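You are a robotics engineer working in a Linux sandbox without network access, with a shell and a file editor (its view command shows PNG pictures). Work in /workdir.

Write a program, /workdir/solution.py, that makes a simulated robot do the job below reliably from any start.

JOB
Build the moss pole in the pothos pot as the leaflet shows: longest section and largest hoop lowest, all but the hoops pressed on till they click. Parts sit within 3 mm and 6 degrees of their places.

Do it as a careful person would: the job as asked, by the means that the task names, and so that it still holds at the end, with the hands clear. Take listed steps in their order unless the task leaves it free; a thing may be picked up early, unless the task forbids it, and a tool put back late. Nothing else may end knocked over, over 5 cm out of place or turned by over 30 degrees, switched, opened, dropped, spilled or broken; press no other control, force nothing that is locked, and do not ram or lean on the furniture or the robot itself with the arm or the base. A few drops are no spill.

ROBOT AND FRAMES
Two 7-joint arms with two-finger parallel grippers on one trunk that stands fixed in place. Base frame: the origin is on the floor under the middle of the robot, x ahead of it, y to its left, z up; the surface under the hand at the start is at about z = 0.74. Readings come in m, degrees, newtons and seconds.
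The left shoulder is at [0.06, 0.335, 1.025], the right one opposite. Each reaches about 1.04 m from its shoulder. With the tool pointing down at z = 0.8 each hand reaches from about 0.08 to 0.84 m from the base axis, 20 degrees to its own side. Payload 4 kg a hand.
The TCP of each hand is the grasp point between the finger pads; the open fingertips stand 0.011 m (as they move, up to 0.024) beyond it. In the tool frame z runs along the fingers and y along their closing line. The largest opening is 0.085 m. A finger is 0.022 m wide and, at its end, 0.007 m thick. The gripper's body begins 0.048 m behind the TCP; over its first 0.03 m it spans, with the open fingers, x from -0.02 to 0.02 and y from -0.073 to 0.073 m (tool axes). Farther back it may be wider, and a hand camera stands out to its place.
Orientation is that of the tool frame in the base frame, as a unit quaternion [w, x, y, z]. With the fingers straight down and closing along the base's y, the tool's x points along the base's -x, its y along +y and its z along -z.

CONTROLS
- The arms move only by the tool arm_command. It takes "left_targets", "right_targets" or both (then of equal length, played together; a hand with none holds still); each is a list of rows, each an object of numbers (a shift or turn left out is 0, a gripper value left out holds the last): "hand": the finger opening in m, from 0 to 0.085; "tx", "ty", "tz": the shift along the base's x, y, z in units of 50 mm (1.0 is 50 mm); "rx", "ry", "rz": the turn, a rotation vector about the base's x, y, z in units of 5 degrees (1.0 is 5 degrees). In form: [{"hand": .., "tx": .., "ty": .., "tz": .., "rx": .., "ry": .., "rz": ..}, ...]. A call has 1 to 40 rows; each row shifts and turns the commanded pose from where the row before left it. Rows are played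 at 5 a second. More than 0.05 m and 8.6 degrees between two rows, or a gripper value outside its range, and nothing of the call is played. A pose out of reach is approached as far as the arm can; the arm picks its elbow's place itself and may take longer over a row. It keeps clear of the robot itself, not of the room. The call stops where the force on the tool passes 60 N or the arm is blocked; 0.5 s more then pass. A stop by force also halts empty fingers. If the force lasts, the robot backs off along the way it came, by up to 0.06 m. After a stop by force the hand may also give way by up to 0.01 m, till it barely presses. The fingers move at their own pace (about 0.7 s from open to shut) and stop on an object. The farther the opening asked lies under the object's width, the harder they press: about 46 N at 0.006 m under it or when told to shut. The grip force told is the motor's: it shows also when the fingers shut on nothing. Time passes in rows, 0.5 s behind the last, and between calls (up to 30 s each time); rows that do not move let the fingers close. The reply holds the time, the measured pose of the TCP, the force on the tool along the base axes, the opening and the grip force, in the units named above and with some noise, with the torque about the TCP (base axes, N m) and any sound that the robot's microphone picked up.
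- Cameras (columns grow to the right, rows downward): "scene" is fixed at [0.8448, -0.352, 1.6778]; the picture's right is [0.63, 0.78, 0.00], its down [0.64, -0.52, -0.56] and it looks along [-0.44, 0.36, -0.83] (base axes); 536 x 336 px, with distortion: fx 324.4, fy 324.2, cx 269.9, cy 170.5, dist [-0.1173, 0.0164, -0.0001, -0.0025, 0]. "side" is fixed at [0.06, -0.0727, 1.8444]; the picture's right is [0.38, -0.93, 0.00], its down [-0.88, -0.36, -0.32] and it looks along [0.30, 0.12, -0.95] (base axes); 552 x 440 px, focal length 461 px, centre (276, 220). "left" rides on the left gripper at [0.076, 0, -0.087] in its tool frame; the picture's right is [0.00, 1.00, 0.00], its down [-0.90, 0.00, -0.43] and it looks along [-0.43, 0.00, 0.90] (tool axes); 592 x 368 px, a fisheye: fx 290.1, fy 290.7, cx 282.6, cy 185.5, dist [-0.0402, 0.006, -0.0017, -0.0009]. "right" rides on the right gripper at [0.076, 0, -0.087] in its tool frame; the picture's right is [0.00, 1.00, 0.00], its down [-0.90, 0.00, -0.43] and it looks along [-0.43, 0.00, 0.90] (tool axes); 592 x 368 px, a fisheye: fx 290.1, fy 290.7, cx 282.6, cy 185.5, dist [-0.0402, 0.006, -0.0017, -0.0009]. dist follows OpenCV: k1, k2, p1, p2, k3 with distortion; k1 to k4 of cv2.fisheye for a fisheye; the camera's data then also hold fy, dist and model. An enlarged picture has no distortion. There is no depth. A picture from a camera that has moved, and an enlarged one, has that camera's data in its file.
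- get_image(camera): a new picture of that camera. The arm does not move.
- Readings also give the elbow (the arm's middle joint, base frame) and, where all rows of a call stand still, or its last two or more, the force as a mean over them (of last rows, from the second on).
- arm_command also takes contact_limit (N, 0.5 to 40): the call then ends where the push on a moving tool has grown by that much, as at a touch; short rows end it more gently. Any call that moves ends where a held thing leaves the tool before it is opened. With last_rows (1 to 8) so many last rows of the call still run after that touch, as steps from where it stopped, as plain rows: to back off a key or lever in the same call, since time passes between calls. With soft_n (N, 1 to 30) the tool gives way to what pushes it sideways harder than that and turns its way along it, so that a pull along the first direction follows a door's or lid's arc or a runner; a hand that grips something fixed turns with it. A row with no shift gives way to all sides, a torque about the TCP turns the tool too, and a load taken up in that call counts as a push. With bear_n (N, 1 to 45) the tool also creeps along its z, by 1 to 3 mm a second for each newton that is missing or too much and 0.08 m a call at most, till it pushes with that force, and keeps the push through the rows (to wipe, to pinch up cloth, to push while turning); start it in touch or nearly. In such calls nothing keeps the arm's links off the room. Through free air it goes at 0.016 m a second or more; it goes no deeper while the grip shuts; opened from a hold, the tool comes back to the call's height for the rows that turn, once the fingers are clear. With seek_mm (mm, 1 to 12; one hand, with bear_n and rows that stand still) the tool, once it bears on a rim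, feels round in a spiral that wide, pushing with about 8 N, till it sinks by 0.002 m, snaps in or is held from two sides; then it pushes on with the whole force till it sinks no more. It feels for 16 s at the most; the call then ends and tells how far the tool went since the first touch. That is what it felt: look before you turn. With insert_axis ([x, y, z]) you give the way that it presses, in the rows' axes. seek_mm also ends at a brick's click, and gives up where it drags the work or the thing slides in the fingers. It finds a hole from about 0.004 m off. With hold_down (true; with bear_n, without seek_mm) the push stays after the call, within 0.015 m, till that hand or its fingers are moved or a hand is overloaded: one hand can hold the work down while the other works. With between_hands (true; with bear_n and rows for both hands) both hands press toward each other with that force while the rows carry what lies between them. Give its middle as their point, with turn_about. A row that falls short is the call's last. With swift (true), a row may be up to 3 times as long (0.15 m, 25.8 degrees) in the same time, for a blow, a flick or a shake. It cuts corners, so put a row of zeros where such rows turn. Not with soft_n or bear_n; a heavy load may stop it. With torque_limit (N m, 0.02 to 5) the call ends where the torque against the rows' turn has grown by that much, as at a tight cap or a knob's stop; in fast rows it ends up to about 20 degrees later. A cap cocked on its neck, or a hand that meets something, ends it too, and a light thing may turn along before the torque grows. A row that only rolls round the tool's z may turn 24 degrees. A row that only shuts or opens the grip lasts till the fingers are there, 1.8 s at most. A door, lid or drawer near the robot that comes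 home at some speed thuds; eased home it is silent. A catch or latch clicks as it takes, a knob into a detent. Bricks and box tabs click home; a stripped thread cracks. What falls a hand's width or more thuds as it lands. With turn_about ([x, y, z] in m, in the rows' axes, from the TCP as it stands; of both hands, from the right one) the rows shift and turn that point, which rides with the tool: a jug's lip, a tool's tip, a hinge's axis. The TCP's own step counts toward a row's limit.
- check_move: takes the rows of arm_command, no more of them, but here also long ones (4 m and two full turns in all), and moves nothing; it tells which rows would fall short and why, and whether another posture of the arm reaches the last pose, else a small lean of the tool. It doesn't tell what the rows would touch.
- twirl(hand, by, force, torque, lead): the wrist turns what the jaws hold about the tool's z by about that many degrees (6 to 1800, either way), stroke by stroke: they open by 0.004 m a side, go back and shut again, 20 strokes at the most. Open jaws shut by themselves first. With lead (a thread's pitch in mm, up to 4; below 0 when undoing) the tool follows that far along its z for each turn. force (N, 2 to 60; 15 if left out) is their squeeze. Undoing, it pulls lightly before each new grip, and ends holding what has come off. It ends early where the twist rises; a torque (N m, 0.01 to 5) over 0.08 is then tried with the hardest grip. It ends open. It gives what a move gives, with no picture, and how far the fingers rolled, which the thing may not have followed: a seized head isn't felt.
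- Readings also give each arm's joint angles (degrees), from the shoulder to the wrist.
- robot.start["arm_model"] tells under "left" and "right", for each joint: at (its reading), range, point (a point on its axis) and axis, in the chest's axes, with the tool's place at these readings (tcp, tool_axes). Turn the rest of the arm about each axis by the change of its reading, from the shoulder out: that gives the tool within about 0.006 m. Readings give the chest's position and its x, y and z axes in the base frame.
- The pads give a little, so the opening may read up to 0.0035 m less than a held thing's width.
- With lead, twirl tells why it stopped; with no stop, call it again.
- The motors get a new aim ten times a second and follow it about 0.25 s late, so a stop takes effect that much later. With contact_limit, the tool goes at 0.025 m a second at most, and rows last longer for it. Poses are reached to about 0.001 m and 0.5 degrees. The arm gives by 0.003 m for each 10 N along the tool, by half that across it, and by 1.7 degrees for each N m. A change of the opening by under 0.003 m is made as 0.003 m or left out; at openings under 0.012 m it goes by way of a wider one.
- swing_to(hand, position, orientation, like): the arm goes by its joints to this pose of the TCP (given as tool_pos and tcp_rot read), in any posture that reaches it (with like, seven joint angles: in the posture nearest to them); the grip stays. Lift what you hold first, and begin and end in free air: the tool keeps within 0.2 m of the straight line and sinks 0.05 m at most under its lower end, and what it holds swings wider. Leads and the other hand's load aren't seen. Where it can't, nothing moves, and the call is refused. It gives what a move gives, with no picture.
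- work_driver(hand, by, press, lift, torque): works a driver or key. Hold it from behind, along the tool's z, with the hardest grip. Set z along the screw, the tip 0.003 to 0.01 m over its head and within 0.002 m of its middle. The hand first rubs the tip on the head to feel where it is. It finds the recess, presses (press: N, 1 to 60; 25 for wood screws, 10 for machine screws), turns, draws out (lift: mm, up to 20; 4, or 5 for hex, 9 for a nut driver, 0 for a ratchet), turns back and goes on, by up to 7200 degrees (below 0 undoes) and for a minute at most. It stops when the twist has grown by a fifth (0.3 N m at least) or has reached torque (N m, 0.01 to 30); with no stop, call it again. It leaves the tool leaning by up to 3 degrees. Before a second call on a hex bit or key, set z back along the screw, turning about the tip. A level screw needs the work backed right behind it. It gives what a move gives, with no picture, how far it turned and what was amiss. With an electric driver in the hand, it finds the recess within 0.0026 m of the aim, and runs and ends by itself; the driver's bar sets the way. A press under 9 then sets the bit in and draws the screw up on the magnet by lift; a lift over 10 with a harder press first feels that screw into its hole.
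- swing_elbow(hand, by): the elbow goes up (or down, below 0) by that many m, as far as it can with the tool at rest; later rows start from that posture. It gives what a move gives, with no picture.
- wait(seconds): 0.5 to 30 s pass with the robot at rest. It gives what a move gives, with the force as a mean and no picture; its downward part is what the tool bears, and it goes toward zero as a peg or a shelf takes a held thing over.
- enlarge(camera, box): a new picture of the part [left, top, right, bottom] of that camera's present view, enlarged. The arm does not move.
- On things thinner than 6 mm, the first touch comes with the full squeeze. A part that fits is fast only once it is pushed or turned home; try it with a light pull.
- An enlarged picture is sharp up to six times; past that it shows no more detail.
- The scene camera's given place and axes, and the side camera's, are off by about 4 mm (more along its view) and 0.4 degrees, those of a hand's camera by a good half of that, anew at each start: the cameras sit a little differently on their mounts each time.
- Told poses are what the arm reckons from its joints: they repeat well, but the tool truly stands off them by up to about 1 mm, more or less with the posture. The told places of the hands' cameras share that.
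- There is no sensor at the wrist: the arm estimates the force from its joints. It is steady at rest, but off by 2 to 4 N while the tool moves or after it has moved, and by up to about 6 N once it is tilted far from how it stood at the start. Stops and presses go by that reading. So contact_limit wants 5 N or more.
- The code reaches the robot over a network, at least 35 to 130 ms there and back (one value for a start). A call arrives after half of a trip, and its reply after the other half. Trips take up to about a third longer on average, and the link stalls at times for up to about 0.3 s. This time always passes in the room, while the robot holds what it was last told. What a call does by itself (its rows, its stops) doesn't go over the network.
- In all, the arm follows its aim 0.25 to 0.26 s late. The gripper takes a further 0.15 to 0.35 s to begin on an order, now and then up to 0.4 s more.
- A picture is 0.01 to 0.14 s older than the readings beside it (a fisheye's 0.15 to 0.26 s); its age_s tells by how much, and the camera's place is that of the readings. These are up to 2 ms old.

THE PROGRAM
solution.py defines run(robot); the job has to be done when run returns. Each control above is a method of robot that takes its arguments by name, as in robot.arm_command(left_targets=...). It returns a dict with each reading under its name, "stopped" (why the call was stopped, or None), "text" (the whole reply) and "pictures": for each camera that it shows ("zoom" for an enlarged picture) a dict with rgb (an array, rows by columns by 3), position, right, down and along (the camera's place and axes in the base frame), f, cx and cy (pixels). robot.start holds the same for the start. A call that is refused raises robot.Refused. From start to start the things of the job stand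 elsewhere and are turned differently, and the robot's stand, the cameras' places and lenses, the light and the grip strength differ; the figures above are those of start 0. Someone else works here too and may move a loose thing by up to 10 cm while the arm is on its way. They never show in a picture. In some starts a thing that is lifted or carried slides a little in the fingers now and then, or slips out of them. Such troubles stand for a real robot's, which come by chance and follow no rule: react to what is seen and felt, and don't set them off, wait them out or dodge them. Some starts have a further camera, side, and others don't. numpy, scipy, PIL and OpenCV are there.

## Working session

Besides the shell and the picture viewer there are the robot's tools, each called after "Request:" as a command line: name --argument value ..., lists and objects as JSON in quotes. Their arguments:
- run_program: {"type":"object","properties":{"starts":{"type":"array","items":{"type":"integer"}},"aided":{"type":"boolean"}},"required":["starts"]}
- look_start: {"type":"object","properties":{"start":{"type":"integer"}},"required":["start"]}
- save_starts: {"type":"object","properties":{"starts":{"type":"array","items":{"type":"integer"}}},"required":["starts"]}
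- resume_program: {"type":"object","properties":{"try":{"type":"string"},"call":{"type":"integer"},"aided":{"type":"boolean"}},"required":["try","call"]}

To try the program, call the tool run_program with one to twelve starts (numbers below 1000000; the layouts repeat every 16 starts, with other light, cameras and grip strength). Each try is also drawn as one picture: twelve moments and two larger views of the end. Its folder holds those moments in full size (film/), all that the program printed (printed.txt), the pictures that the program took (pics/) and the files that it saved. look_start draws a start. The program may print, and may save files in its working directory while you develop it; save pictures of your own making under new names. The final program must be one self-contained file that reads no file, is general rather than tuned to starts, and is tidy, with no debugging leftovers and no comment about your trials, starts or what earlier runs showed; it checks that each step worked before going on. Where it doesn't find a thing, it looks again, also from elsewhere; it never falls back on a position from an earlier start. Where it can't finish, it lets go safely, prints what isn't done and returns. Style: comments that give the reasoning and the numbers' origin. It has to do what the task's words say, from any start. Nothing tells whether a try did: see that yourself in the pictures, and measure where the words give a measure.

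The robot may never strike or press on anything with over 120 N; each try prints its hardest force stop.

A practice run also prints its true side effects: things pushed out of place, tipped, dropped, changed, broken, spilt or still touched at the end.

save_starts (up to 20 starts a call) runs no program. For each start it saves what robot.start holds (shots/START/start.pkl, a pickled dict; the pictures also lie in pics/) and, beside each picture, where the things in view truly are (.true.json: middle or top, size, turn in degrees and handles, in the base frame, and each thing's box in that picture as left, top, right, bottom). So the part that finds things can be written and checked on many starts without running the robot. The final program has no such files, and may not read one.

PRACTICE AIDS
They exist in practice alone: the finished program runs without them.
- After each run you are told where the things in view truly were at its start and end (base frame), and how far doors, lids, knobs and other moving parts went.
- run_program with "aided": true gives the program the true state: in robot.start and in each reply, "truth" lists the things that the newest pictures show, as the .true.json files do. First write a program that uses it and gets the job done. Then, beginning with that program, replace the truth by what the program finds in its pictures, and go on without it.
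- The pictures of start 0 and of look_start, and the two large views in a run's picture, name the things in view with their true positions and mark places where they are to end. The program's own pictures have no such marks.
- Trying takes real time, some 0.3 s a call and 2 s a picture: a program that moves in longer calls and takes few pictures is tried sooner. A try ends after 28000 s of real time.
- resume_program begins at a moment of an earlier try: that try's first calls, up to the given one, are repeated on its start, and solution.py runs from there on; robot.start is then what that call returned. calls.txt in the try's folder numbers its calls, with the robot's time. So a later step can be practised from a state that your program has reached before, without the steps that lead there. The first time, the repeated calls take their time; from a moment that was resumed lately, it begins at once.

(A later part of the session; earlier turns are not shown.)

View /workdir/v/a.png

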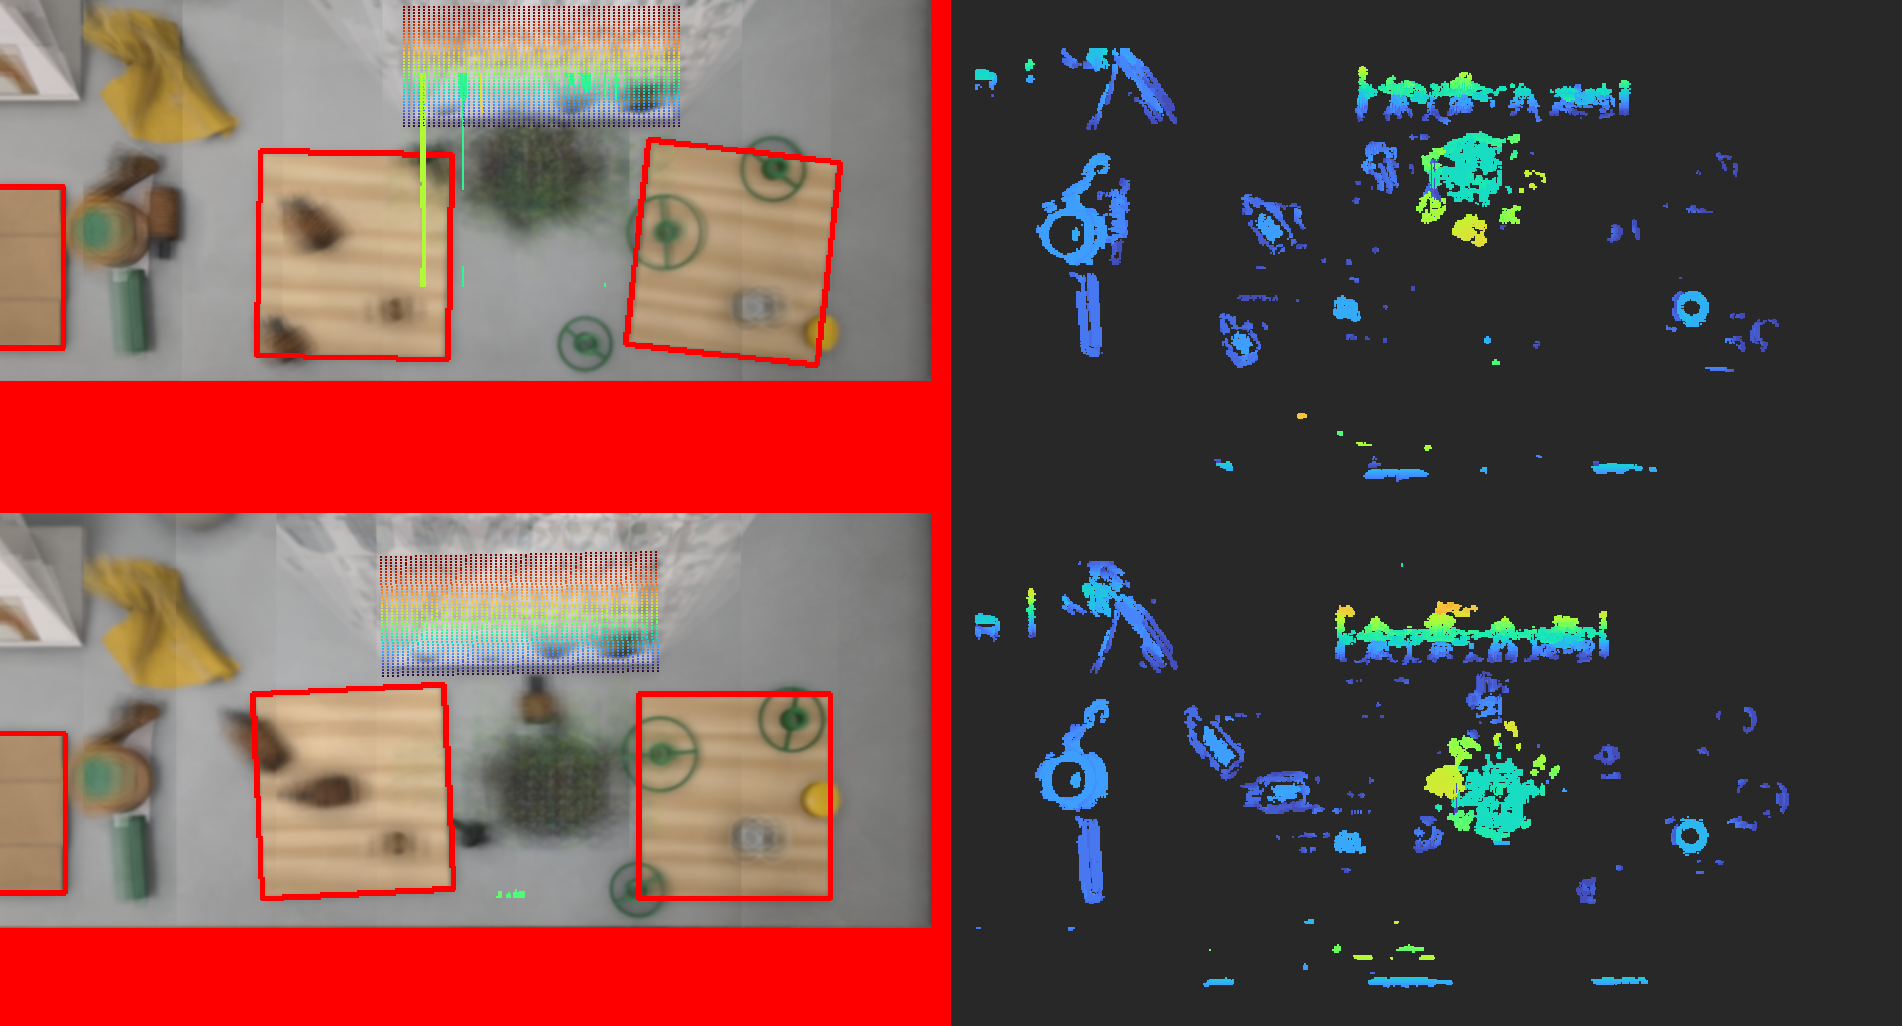

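```bash
cd /workdir; ls; ls src; wc -l src/*; cat src/a_head.py src/b_parts.py src/c_list.py
```

```text
base.py
dat.py
dev.py
exp1.py
exp2.py
exp3.py
exp4.py
exp5.py
exp6.py
exp7.py
hlp.py
kin.py
last.sh
lst.py
mont.py
pics
runs
shots
solution.py
src
start0
t1.py
t2.py
t3.py
t4.py
t5.py
v
a_head.py
b_parts.py
c_list.py
d_body.py
e_pic.py
f_survey.py
g_room.py
h_hands.py
  106 src/a_head.py
  124 src/b_parts.py
   16 src/c_list.py
  112 src/d_body.py
  225 src/e_pic.py
  240 src/f_survey.py
   54 src/g_room.py
  200 src/h_hands.py
 1077 total
"""Build the moss pole in the pothos pot.

The hand cameras survey the table. Every part is a solid of revolution, so one contour
fit finds it on the table, in the fingers and on the pole. For each part a grasp is chosen
that serves both for picking it up and for setting it on; the part is lowered till it
seats, let go, and pressed with the fingertips till it clicks.

Lengths are in metres and angles in degrees unless a name or comment says otherwise.
"""
import itertools
from collections import namedtuple

import cv2
import numpy as np
from scipy import ndimage
from scipy.spatial import cKDTree
from scipy.spatial.transform import Rotation

MM = 0.001
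EX, EY, UP = np.eye(3)
HANDS = ("left", "right")
TABLE_Z = 0.740             # from the task
BOARD_Z = TABLE_Z + 0.0085  # the boards under the parts are 8.5 mm thick


class Setback(Exception):
    """A step did not work; the caller looks again and tries anew."""


# ---------------------------------------------------------------- geometry

def unit(v):
    v = np.asarray(v, float)
    return v / (np.linalg.norm(v, axis=-1, keepdims=True) + 1e-12)


def heading(degrees):
    a = np.radians(degrees)
    return np.stack([np.cos(a), np.sin(a), np.zeros_like(a)], -1)


def leaning(tilt, towards):
    """The unit vector that leans from upright by tilt towards a heading."""
    return UP * np.cos(np.radians(tilt)) + heading(towards) * np.sin(np.radians(tilt))


def angle(a, b):
    return np.degrees(np.arccos(np.clip(unit(a) @ unit(b), -1, 1)))


def turn(axis, degrees):
    return Rotation.from_rotvec(unit(axis) * np.radians(degrees)).as_matrix()


def turn_onto(a, b):
    """The least turn that takes direction a to direction b."""
    return turn(np.cross(a, b), angle(a, b))


def axes(z, x=None):
    """The frame with this z whose x comes nearest to the given one."""
    z = unit(z)
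    if x is None:
        x = EX if abs(z[0]) < 0.9 else EY
    x = unit(x - z * (z @ x))
    return np.column_stack([x, np.cross(z, x), z])


def ramp(value, zero, one):
    return np.clip((value - zero) / (one - zero), 0, 1)


def thinned(points, cell):
    """One point for each occupied cube of that size."""
    keys = np.floor(points / cell).astype(np.int64) @ [1 << 40, 1 << 20, 1]
    return points[np.unique(keys, return_index=True)[1]]


class Pose:
    """A place p and axes R. A part's p is the middle of its foot, its z points up the pole."""

    def __init__(self, p, R):
        self.p, self.R = np.array(p, float), np.array(R, float)

    @property
    def z(self):
        return self.R[:, 2]

    def __matmul__(self, other):
        return Pose(self.p + self.R @ other.p, self.R @ other.R)

    def inverse(self):
        return Pose(-self.p @ self.R, self.R.T)

    def outer(self, points):
        return np.asarray(points) @ self.R.T + self.p

    def inner(self, points):
        return (np.asarray(points) - self.p) @ self.R

    def shifted(self, by):
        return Pose(self.p + by, self.R)

    def along(self, distance):
        return self.p + self.z * distance


# ---------------------------------------------------------------- the parts

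ANY, BLACK, COIR, GREEN, WHITE, YELLOW, TEAL = range(7)


class Solid:
    """A solid of revolution.

    The outline lists corners (radius mm, height mm, colour of the face that follows) from
    the foot outwards, up and back to the axis. A hoop has a ring besides: (radius, height,
    radius of its tube) in mm.
    """
    CELL = 0.25 * MM

    def __init__(self, outline, ring=None):
        outline = np.array(outline, float)
        self.corners, self.colours = outline[:, :2] * MM, outline[:, 2].astype(int)
        self.ring = None if ring is None else np.array(ring) * MM
        self.height = self.corners[:, 1].max()
        self.radius = self.corners[:, 0].max() if ring is None else self.ring[0] + self.ring[2]
        cells = np.round(self.corners / self.CELL).astype(np.int32) + [0, 1]
        self.filled = np.zeros(cells.max(0)[::-1] + 2, np.uint8)
        cv2.fillPoly(self.filled, [cells], 1)
        self.filled = cv2.erode(self.filled, np.ones((5, 5)))    # so that no edge hides itself
        self.skin = self._skin(4 * MM)

    def _skin(self, spacing):
        """Points all over the surface, for clearances."""
        circles = []
        for a, b in zip(self.corners, self.corners[1:]):
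            circles += list(np.linspace(a, b, int(np.linalg.norm(b - a) / spacing) + 1, False))
        if self.ring is not None:
            circles += [self.ring[:2] + side * self.ring[2]
                        for side in np.array([[1, 0], [0, 1], [-1, 0]])]
        return np.concatenate([
            heading(np.linspace(0, 360, int(2 * np.pi * r / spacing) + 1, False)) * r + UP * z
            for r, z in circles])

    def hides(self, eye, points, skip=1.5 * MM):
        """Which points the solid covers, seen from the eye; all in the solid's own frame."""
        rays = unit(eye - points)
        steps = skip + np.linspace(0, 1, 48) ** 1.6 * np.linalg.norm(eye - points, axis=1).min()
        probes = points[:, None] + rays[:, None] * steps[:, None]
        column = np.hypot(probes[..., 0], probes[..., 1]) / self.CELL + 0.5
        row = probes[..., 2] / self.CELL + 1.5
        rows, columns = self.filled.shape
        return self.filled[np.clip(row, 0, rows - 1).astype(int),
                           np.clip(column, 0, columns - 1).astype(int)].any(1)

    def contour(self, eye, spacing):
        """The edges that show from the eye: points, their direction along the edge and
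        across it (square to the view), and the colours behind and ahead of the edge."""
        found = []

        def add(points, along, across, behind, ahead):
            found.append([points, np.broadcast_to(along, points.shape),
                          np.broadcast_to(across, points.shape),
                          np.broadcast_to(behind, len(points)),
                          np.broadcast_to(ahead, len(points))])

        def circle(r, z):
            count = int(np.clip(2 * np.pi * r / spacing, 12, 72))
            out = heading(np.linspace(0, 360, count, False))
            points, along = out * r + UP * z, np.cross(UP, out)
            return points, out, along, unit(np.cross(along, points - eye))

        runs = np.roll(self.corners, -1, 0) - self.corners
        for i, (r, z) in enumerate(self.corners):
            if r == 0:
                continue
            points, out, along, across = circle(r, z)
            sides = np.full((2, len(points)), ANY)
            for face, away in ((i - 1, -1), (i, 1)):
                dr, dz = runs[face]
                faces_eye = ((out * dz - UP * dr) * (eye - points)).sum(1) > 0
                ahead = ((out * dr + UP * dz) * away * across).sum(1) > 0
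                sides[ahead[faces_eye].astype(int), faces_eye] = self.colours[face]
            keep = sides.any(0)
            add(points[keep], along[keep], across[keep], *sides[:, keep])
            # An outer wall also has two flanks, where the view grazes it.
            dr, dz = runs[i]
            cosine = (r + (eye[2] - z) * dr / max(dz, MM)) / (np.hypot(*eye[:2]) + 1e-9)
            if dz > 5 * MM and abs(cosine) < 1:
                count = int(dz / spacing) + 1
                share = ((np.arange(count) + 0.5) / count)[:, None]
                for side in (-1, 1):
                    out = heading(np.degrees(np.arctan2(eye[1], eye[0]) + side * np.arccos(cosine)))
                    add(out * (r + dr * share) + UP * (z + dz * share), unit(out * dr + UP * dz),
                        unit(out * dz - UP * dr), self.colours[i], ANY)
        if self.ring is not None:
            points, out, along, across = circle(*self.ring[:2])
            for side in (-1, 1):
                add(points + side * across * self.ring[2], along, side * across, GREEN, ANY)
        found = [np.concatenate(column) for column in zip(*found)]
        seen = ~self.hides(eye, found[0])
        return [column[seen] for column in found]


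# The sizes below were measured in enlarged pictures of the parts.

def section_solid(length):
    return Solid([(0, 32, ANY), (10.3, 32, ANY), (10.3, 0, BLACK), (20.8, 0, BLACK),
                  (21.2, 4, COIR), (22.9, 4.9, COIR), (22.9, length - 4.9, COIR),
                  (21.2, length - 4, BLACK), (20.8, length, BLACK), (8.9, length, BLACK),
                  (8.9, length + 28.5, BLACK), (7.5, length + 30, BLACK), (0, length + 30, BLACK)])


def hoop_solid(radius):
    return Solid([(9.6, 0, GREEN), (18, 0, GREEN), (18, 14, GREEN), (9.5, 14, GREEN)],
                 ring=(radius, 2.6, 2.4))


STAKE = Solid([(0, 0, BLACK), (4.3, 0, BLACK), (5.9, 1.7, BLACK), (5.9, 44, BLACK),
               (22, 44, BLACK), (22.9, 45, BLACK), (22.9, 53, BLACK), (22, 53.9, BLACK),
               (8.9, 53.9, BLACK), (8.9, 67.8, BLACK), (7.5, 69.2, BLACK), (0, 69.2, BLACK)])
CUP = Solid([(0, 17, ANY), (10.3, 17, ANY), (10.3, 0, WHITE), (18, 0, WHITE), (18, 16, WHITE),
             (24.45, 20, WHITE), (24.45, 52, WHITE), (21.45, 52, WHITE), (21.4, 21.3, WHITE),
             (0, 21.3, WHITE)])
LID = Solid([(0, 10, YELLOW), (24.8, 10, YELLOW), (24.8, 0, YELLOW), (27.9, 0, YELLOW),
             (27.95, 12, YELLOW), (25.5, 15, YELLOW), (0, 15, YELLOW)])
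POT = Solid([(0, 0, ANY), (55, 0, TEAL), (73.2, 86, TEAL), (69.1, 86, TEAL), (67.6, 75.4, ANY),
             (11, 75.4, BLACK), (11, 85.5, BLACK), (7.7, 85.5, BLACK), (6.4, 83.8, ANY),
             (6.4, 40, ANY), (0, 40, ANY)])

# A grip: the least and most height on the part at which the pads' middle line may cross its
# axis, and the width there.
Part = namedtuple("Part", "name solid tilts support")

POTHOS = Part("pot", POT, (0,), 0.4)
PARTS = [
    Part("stake", STAKE, (90, 65, 130), 0.6),
    Part("long section", section_solid(80), (90, 0), 0.6),
    Part("large hoop", hoop_solid(57.85), (0, 14, 180), 0.7),
    Part("medium section", section_solid(62), (90, 0), 0.6),
    Part("medium hoop", hoop_solid(49.85), (0, 14, 180), 0.7),
    Part("short section", section_solid(44), (90, 0), 0.6),
    Part("small hoop", hoop_solid(41.85), (0, 14, 180), 0.7),
    Part("cup", CUP, (0, 90, 180), 0.7),
    Part("lid", LID, (0, 15, 180), 0.7)]
```

```bash
cd /workdir; cat src/d_body.py src/e_pic.py
```

```text
# ---------------------------------------------------------------- the robot's shape

FULL_OPENING = 0.085
CAMERA_AT = np.array([0.076, 0.0, -0.087])     # in the tool frame, from the task
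CAMERA_AXES = axes([-0.43, 0.0, 0.903], EY)    # right, down, along


def tip_reach(opening):
    """How far the fingertips stand beyond the TCP: 11 mm open, 24 mm shut, on a 57 mm link."""
    return 0.011 + 0.057 * (np.sqrt(1 - ((opening - 0.011) / 0.114) ** 2) - 0.76)


def finger_boxes(opening):
    """Fingers and palm as boxes (low corner, high corner, rounding) in the tool frame."""
    half, tip = opening / 2 / MM, tip_reach(opening) / MM
    finger = np.array([
        [-11, half, tip - 38, 11, half + 8, tip, 0],                     # pad
        [-7.5, half, tip - 45, 7.5, half + 15, tip - 6.5, 0],            # its backing
        [-15, half + 2, tip - 55, 15, half + 30, tip - 42, 4],           # knuckle
        [-20, max(half - 4, 0), tip - 72, 20, half + 33, tip - 48, 4],   # links
        [-20, 0, -95, 20, 70, tip - 72, 4]])
    twin = finger[:, [0, 4, 2, 3, 1, 5, 6]] * [1, -1, 1, 1, -1, 1, 1]
    return np.vstack([finger, twin, [-20, -38, -80, 20, 38, -48, 2]]) * MM


WRIST_BOXES = MM * np.array([
    [-40, -40, -180, 40, 40, -70, 25],     # gripper's base
    [-53, -25, -123, -20, 25, -77, 3],     # box on its back
    [62, -18, -116, 99, 18, -78, 4],       # camera
    [30, -15, -130, 85, 15, -98, 4],       # its bracket
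    [0, -47, -185, 75, 47, -120, 15],      # wrist module
    [-47, -47, -356, 47, 47, -130, 40]])   # wrist


def box_distance(points, boxes):
    """The least distance of the points from the boxes; below zero inside one."""
    if not len(points):
        return np.inf
    middle, half = (boxes[:, :3] + boxes[:, 3:6]) / 2, (boxes[:, 3:6] - boxes[:, :3]) / 2
    over = np.abs(points[:, None] - middle) - (half - boxes[:, 6:])
    outside = np.sqrt(np.square(np.maximum(over, 0)).sum(2))
    return (outside + np.minimum(over.max(2), 0) - boxes[:, 6]).min()


def box_extent(tool, boxes, direction):
    """How far the boxes reach along a direction of the base frame."""
    local = direction @ tool.R
    corner = np.where(local > 0, boxes[:, 3:6] - boxes[:, 6:], boxes[:, :3] + boxes[:, 6:])
    return tool.p @ direction + (corner @ local + boxes[:, 6]).max()


def segment_distance(points, a, b):
    share = np.clip((points - a) @ (b - a) / ((b - a) @ (b - a)), 0, 1)
    return np.linalg.norm(points - a - share[:, None] * (b - a), axis=1)


def about_z(a):
    return np.array([[np.cos(a), -np.sin(a), 0], [np.sin(a), np.cos(a), 0], [0, 0, 1]])


def about_y(a):
    return np.array([[np.cos(a), 0, np.sin(a)], [0, 1, 0], [-np.sin(a), 0, np.cos(a)]])


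class Arm:
    """Kinematics of one arm, with the lengths and ranges of robot.start["arm_model"]."""
    UPPER, FORE, HAND = 0.4208, 0.3143, 0.3093
    LOW = np.array([-175, -126, -175, 2, -175, -117, -175])
    HIGH = np.array([175, 126, 175, 145, 175, 117, 175])
    TOOL_AT_ZERO = np.diag([-1.0, -1.0, 1.0])
    RADIUS = 0.05

    def __init__(self, hand, chest):
        side = 1 if hand == "left" else -1
        self.shoulder = np.asarray(chest) + [0.06, 0.33 * side, 0]
        self.sign = np.array([-side, 1, side, 1, side, 1, side])

    def forward(self, joints):
        """The tool's pose and the places of elbow and wrist."""
        a = np.radians(joints) * self.sign
        upper = about_z(a[0]) @ about_y(a[1])
        fore = upper @ about_z(a[2]) @ about_y(a[3])
        tool = fore @ about_z(a[4]) @ about_y(a[5]) @ about_z(a[6]) @ self.TOOL_AT_ZERO
        elbow = self.shoulder + self.UPPER * upper[:, 2]
        wrist = elbow + self.FORE * fore[:, 2]
        return Pose(wrist + self.HAND * tool[:, 2], tool), elbow, wrist

    def spare(self, joints):
        """Degrees to the nearest end stop. A nearly straight elbow has little reach in
        hand, so its bend counts a third."""
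        return min((joints - self.LOW).min(), (self.HIGH - joints).min(), joints[3] / 3)

    def posture(self, tool):
        """Joint angles for the pose with the elbow up, clear of table and wall; or None."""
        d = tool.along(-self.HAND) - self.shoulder
        reach = np.linalg.norm(d)
        cosine = (reach ** 2 - self.UPPER ** 2 - self.FORE ** 2) / (2 * self.UPPER * self.FORE)
        if abs(cosine) > 1:
            return None
        bend, swivel = np.arccos(cosine), np.arctan2(d[1], d[0])
        lift = np.arccos(d[2] / reach) - np.arctan2(self.FORE * np.sin(bend),
                                                    self.UPPER + self.FORE * cosine)
        m = (about_z(swivel) @ about_y(lift + bend)).T @ tool.R @ self.TOOL_AT_ZERO
        for way in (1, -1):
            joints = self.sign * np.degrees([
                swivel, lift, 0, bend, np.arctan2(way * m[1, 2], way * m[0, 2]),
                way * np.arccos(np.clip(m[2, 2], -1, 1)),
                np.arctan2(way * m[2, 1], -way * m[2, 0])])
            if abs(joints[4]) < 125 and self.spare(joints) > 3:
                return joints
        return None

# ---------------------------------------------------------------- pictures and contour fits

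def table_grey(images):
    """The colour in which a camera shows the grey table: the commonest pale tint."""
    pixels = np.concatenate([cv2.blur(rgb, (5, 5))[20:220:4, 80:500:4].reshape(-1, 3)
                             for rgb in images]).astype(float)
    pixels = pixels[(pixels.min(1) > 50) & (pixels.max(1) < 250)]
    tints, tint = np.log(pixels[:, ::2] / pixels[:, 1:2]), np.zeros(2)
    for radius in (0.3, 0.2, 0.1, 0.05, 0.05):
        distance = np.linalg.norm(tints - tint, axis=1)
        near = distance <= max(radius, np.percentile(distance, 5))
        tint = np.median(tints[near], 0)
    return np.median(pixels[near], 0)


def tints(rgb):
    """Redness, yellowness and brightness of colours in which the table is (1, 1, 1)."""
    red, green, blue = np.moveaxis(rgb + np.float32(0.05), -1, 0)
    return np.log(red / green), np.log(green / blue), np.maximum(red, green) - np.float32(0.05)


def likeness(rgb):
    """How well colours fit each material, 0 to 1, in the order ANY, BLACK ... TEAL.

    Measured (redness, yellowness, brightness): black (0, 0, 0.35), coir (0.33, 0.37, 0.8),
    board (0.15, 0.26, 1.15), hoop (-0.4, 0.4, 0.8), lid (0.2, 1.3, 1.3), pot (-0.25, -0.05, 0.7).
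    """
    red, yellow, bright = tints(rgb)
    plain = ramp(np.hypot(red, yellow), 0.24, 0.12)
    return np.stack([
        np.ones_like(red),
        plain * ramp(bright, 0.78, 0.5),
        ramp(red, 0.2, 0.29) * ramp(yellow, 0.75, 0.55) * ramp(bright, 1.3, 1.05),
        ramp(red, 0.1, -0.15) * ramp(yellow - 0.3 * red, 0.08, 0.2) * ramp(yellow, 0.85, 0.6),
        plain * ramp(bright, 0.3, 0.6),
        ramp(yellow, 0.6, 0.95) * ramp(red, -0.05, 0.08) * ramp(red, 0.45, 0.33),
        ramp(red, -0.07, -0.18) * ramp(yellow, 0.12, 0.0)], -1)


class Picture:
    """A hand camera's view: its lens and pose, what the hand covers, and the balanced colours.

    load is the solid that the hand holds and its pose in the tool frame.
    """

    def __init__(self, lens, camera, tool, opening, load=None, rgb=None):
        self.lens, self.camera, self.tool = lens, camera, tool
        self.opening, self.load, self.rgb = opening, load, rgb
        self.focal = np.array([lens["f"], lens.get("fy", lens["f"])])
        self.centre = np.array([lens["cx"], lens["cy"]])
        self.size = np.array(lens["rgb"].shape[1::-1])
        self.fisheye = lens["dist"] if lens.get("model") == "fisheye" else None
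        self._blurs = {}

    def in_hand(self):
        """The same picture with the tool frame for its world, to fit what the hand holds."""
        return Picture(self.lens, self.tool.inverse() @ self.camera, Pose(np.zeros(3), np.eye(3)),
                       self.opening, rgb=self.rgb)

    def pixels(self, points):
        local = self.camera.inner(points)
        if self.fisheye is None:
            return local[..., :2] / np.maximum(local[..., 2:], 1e-4) * self.focal + self.centre
        off_axis = np.linalg.norm(local[..., :2], axis=-1, keepdims=True) + 1e-9
        a = np.arctan2(off_axis, local[..., 2:])
        a = a * np.polyval([*self.fisheye[::-1], 1], a * a)
        return local[..., :2] / off_axis * a * self.focal + self.centre

    def shows(self, points):
        pixels = self.pixels(points)
        seen = ((pixels > 3) & (pixels < self.size - 4)).all(1)
        if self.fisheye is not None:    # the lens's circle ends at about 300 px
            seen &= np.linalg.norm(pixels - self.centre, axis=1) < 280
        if self.opening is not None:
            seen[seen] = ~hand_hides(self.tool.inner(self.camera.p), self.tool.inner(points[seen]),
                                     self.opening, self.load)
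        return seen

    def sample(self, pixels, blur):
        blur = round(blur * 2) / 2
        if blur not in self._blurs:
            self._blurs[blur] = cv2.GaussianBlur(self.rgb, (0, 0), blur + 0.1)
        return cv2.remap(self._blurs[blur], np.float32(pixels), None, cv2.INTER_LINEAR,
                         borderMode=cv2.BORDER_REPLICATE)


def hand_hides(eye, points, opening, load):
    """Which points the fingers or their load cover; all in the tool frame."""
    if not len(points):
        return np.zeros(0, bool)
    boxes = np.vstack([finger_boxes(opening), WRIST_BOXES[:1]])
    rays = (points - eye)[:, None] + 1e-9
    first, second = (boxes[:, :3] - MM - eye) / rays, (boxes[:, 3:6] + MM - eye) / rays
    enter, leave = np.minimum(first, second).max(2), np.maximum(first, second).min(2)
    hidden = ((enter < leave) & (enter < 1) & (leave > 0)).any(1)
    if load is not None:
        solid, grip = load
        hidden |= solid.hides(grip.inner(eye), grip.inner(points))
    return hidden


class OpenPads:
    """Edges of the fully open finger pads as the hand's own camera sees them (tool frame).

    They stand in for a solid in a fit, which tells how the camera sits on its mount.
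    """
    height = radius = 0.04

    @staticmethod
    def contour(eye, spacing):
        half, tip = FULL_OPENING / 2 / MM, tip_reach(FULL_OPENING) / MM
        lines = MM * np.array([[[-11, half, tip - 30], [-11, half, tip - 5]],
                               [[-7, half, tip - 0.3], [7, half, tip - 0.3]],
                               [[9.8, half + 1.5, tip - 1], [9.8, half + 5.5, tip - 1]]])
        lines = np.concatenate([lines, lines * [1, -1, 1]])
        points = np.linspace(lines[:, 0], lines[:, 1], 10).reshape(-1, 3)
        along = np.tile(unit(lines[:, 1] - lines[:, 0]), (10, 1))
        across = unit(np.cross(along, points - eye))
        middle = np.sign(points[:, 1:2]) * EY * (half + 4) * MM + UP * (tip - 19) * MM
        across *= np.sign(((points - middle) * across).sum(1, keepdims=True))
        return points, along, across, np.full(len(points), BLACK), np.full(len(points), ANY)


Edges = namedtuple("Edges", "slope place strength noise outline")
Fit = namedtuple("Fit", "pose support count")


def edges_near(solid, pose, picture, search):
    """For each visible contour point, the picture's three best edges within search of it.

    slope tells how the point moves across the edge for a shift and a turn of the solid.
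    """
    middle = pose.along(solid.height / 2)
    pixel = np.linalg.norm(middle - picture.camera.p) / picture.focal[0]
    points, along, across, behind, ahead = solid.contour(pose.inner(picture.camera.p),
                                                         max(2 * MM, 3 * pixel))
    seen = picture.shows(pose.outer(points))
    if seen.sum() < 5:
        return None
    points, behind, ahead = pose.outer(points[seen]), behind[seen], ahead[seen]
    along, across = along[seen] @ pose.R.T, across[seen] @ pose.R.T

    step = max(search / 14, 0.6 * pixel)
    aside = int(np.ceil(max(0.8 * MM, 1.6 * pixel) / step))    # where a face's colour is read
    reach = int(np.ceil(search / step)) + aside + 1
    offsets = np.arange(-reach, reach + 1) * step
    at = picture.pixels(points)
    run = (picture.pixels(points + across * MM) - at) / MM
    sideways = (picture.pixels(points + along * MM) - at) / MM * 2 * step
    line = at[:, None] + run[:, None] * offsets[:, None]
    strips = [picture.sample(line + k * sideways[:, None], 0.8 * step / pixel) for k in (-1, 0, 1)]
    colour = sum(strips) / 3
    change = np.linalg.norm(np.gradient(colour, axis=1), axis=2)
    crossing = np.linalg.norm(strips[2] - strips[0], axis=2) / 4

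    # An edge counts for its contrast against the local brightness, if it runs the right way
    # and has the right colours at its sides.
    like, rows = likeness(colour), np.arange(len(points))
    inner = slice(aside, -aside)
    strength = (change / (colour.mean(2) + 0.15) * max(1, 1.5 * pixel / step))[:, inner] ** 2
    strength = strength / (strength + 0.06 ** 2)
    strength *= (change ** 2 / (change ** 2 + 2 * crossing ** 2 + 1e-9))[:, inner]
    before, after = like[:, :-2 * aside], like[:, 2 * aside:]
    strength *= (0.25 + 0.75 * before[rows, :, behind]) * (0.25 + 0.75 * after[rows, :, ahead])
    outline = (behind == ANY) | (ahead == ANY)
    beyond = np.where((behind == ANY)[:, None], before[rows, :, ahead], after[rows, :, behind])
    strength *= 1 - 0.4 * beyond * (outline & (behind + ahead != WHITE))[:, None]
    left, top, right = (change[:, aside + k:len(offsets) - aside + k] for k in (-1, 0, 1))
    strength *= (top > left) & (top >= right)
    place = offsets[inner] + step * (right - left) / (2 * np.maximum(2 * top - left - right, 1e-6))
    best = np.argsort(-strength, axis=1)[:, :3]
    return Edges(np.hstack([across, np.cross(points - middle, across) @ pose.R[:, :2]]),
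                 np.take_along_axis(place, best, 1), np.take_along_axis(strength, best, 1),
                 np.full(len(points), np.hypot(0.35 * MM, 0.55 * pixel)), outline)


def agreement(edges, moves, slack):
    """For trial moves of the solid: the weight of each edge, and how far off it then lies."""
    miss = edges.place - (moves @ edges.slope.T)[..., None]
    return edges.strength * np.exp(-0.5 * miss ** 2 / (edges.noise ** 2 + slack ** 2)[:, None]), miss


def fit(solid, guess, pictures, search, shift=0.03, tilt=30.0):
    """Fit the solid's contour to the pictures.

    search is how far off the guess may be; shift (one value, or one for each axis) and tilt
    say how far the guess is trusted. support is the share of the outline that lies on
    edges, count the number of contour points in view.
    """
    rng = np.random.default_rng(0)
    pose = guess
    size = max(solid.radius, solid.height / 2)
    spread = np.r_[np.broadcast_to(shift, 3), np.radians([tilt, tilt])]
    for passed, search in enumerate((search, max(search / 2, 2 * MM), 2 * MM)):
        found = [e for e in (edges_near(solid, pose, p, search) for p in pictures) if e]
        if not found:
            return Fit(guess, 0.0, 0)
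        edges = Edges(*(np.concatenate(column) for column in zip(*found)))
        strayed = np.r_[pose.along(solid.height / 2) - guess.along(solid.height / 2),
                        np.cross(guess.z, pose.z) @ pose.R[:, :2]]
        # Neighbouring points err alike, so a picture counts as some 30 measurements.
        worth = min(1.0, 30 * len(found) / len(edges.noise))

        def merit(moves, slack):
            return (worth * agreement(edges, moves, slack)[0].max(2).sum(1)
                    - 0.5 * np.square((strayed + moves) / spread).sum(1))

        moves = np.zeros((1, 5))
        if passed == 0:
            scale = np.minimum(spread, search / 2 / np.array([1, 1, 1, size, size]))
            trials = rng.normal(size=(300, 5)) * scale
            moves = np.vstack([moves, trials[np.argsort(-merit(trials, search / 5))[:6]]])
        for slack in search * np.repeat([0.25, 0.12, 0.05, 0] if passed < 2 else [0.1, 0], 3):
            weight, miss = agreement(edges, moves, slack)
            weight *= weight / (weight.sum(2, keepdims=True) + 1e-9)
            weight *= worth / (edges.noise ** 2 + slack ** 2)[:, None]
            stiffness = (edges.slope.T * weight.sum(2)[:, None]) @ edges.slope + np.diag(spread ** -2)
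            pull = (weight * miss).sum(2) @ edges.slope - (strayed + moves) / spread ** 2
            moves = moves + np.linalg.solve(stiffness, pull[..., None])[..., 0]
        move = moves[np.argmax(merit(moves, 0))]
        R = pose.R @ Rotation.from_rotvec([*move[3:], 0]).as_matrix()
        pose = Pose(pose.along(solid.height / 2) + move[:3] - R[:, 2] * solid.height / 2, R)
    on_edge = agreement(edges, move[None], 0.3 * MM)[0][0].max(1)[edges.outline]
    return Fit(pose, on_edge.sum() / (len(on_edge) + 10), len(edges.noise))
```

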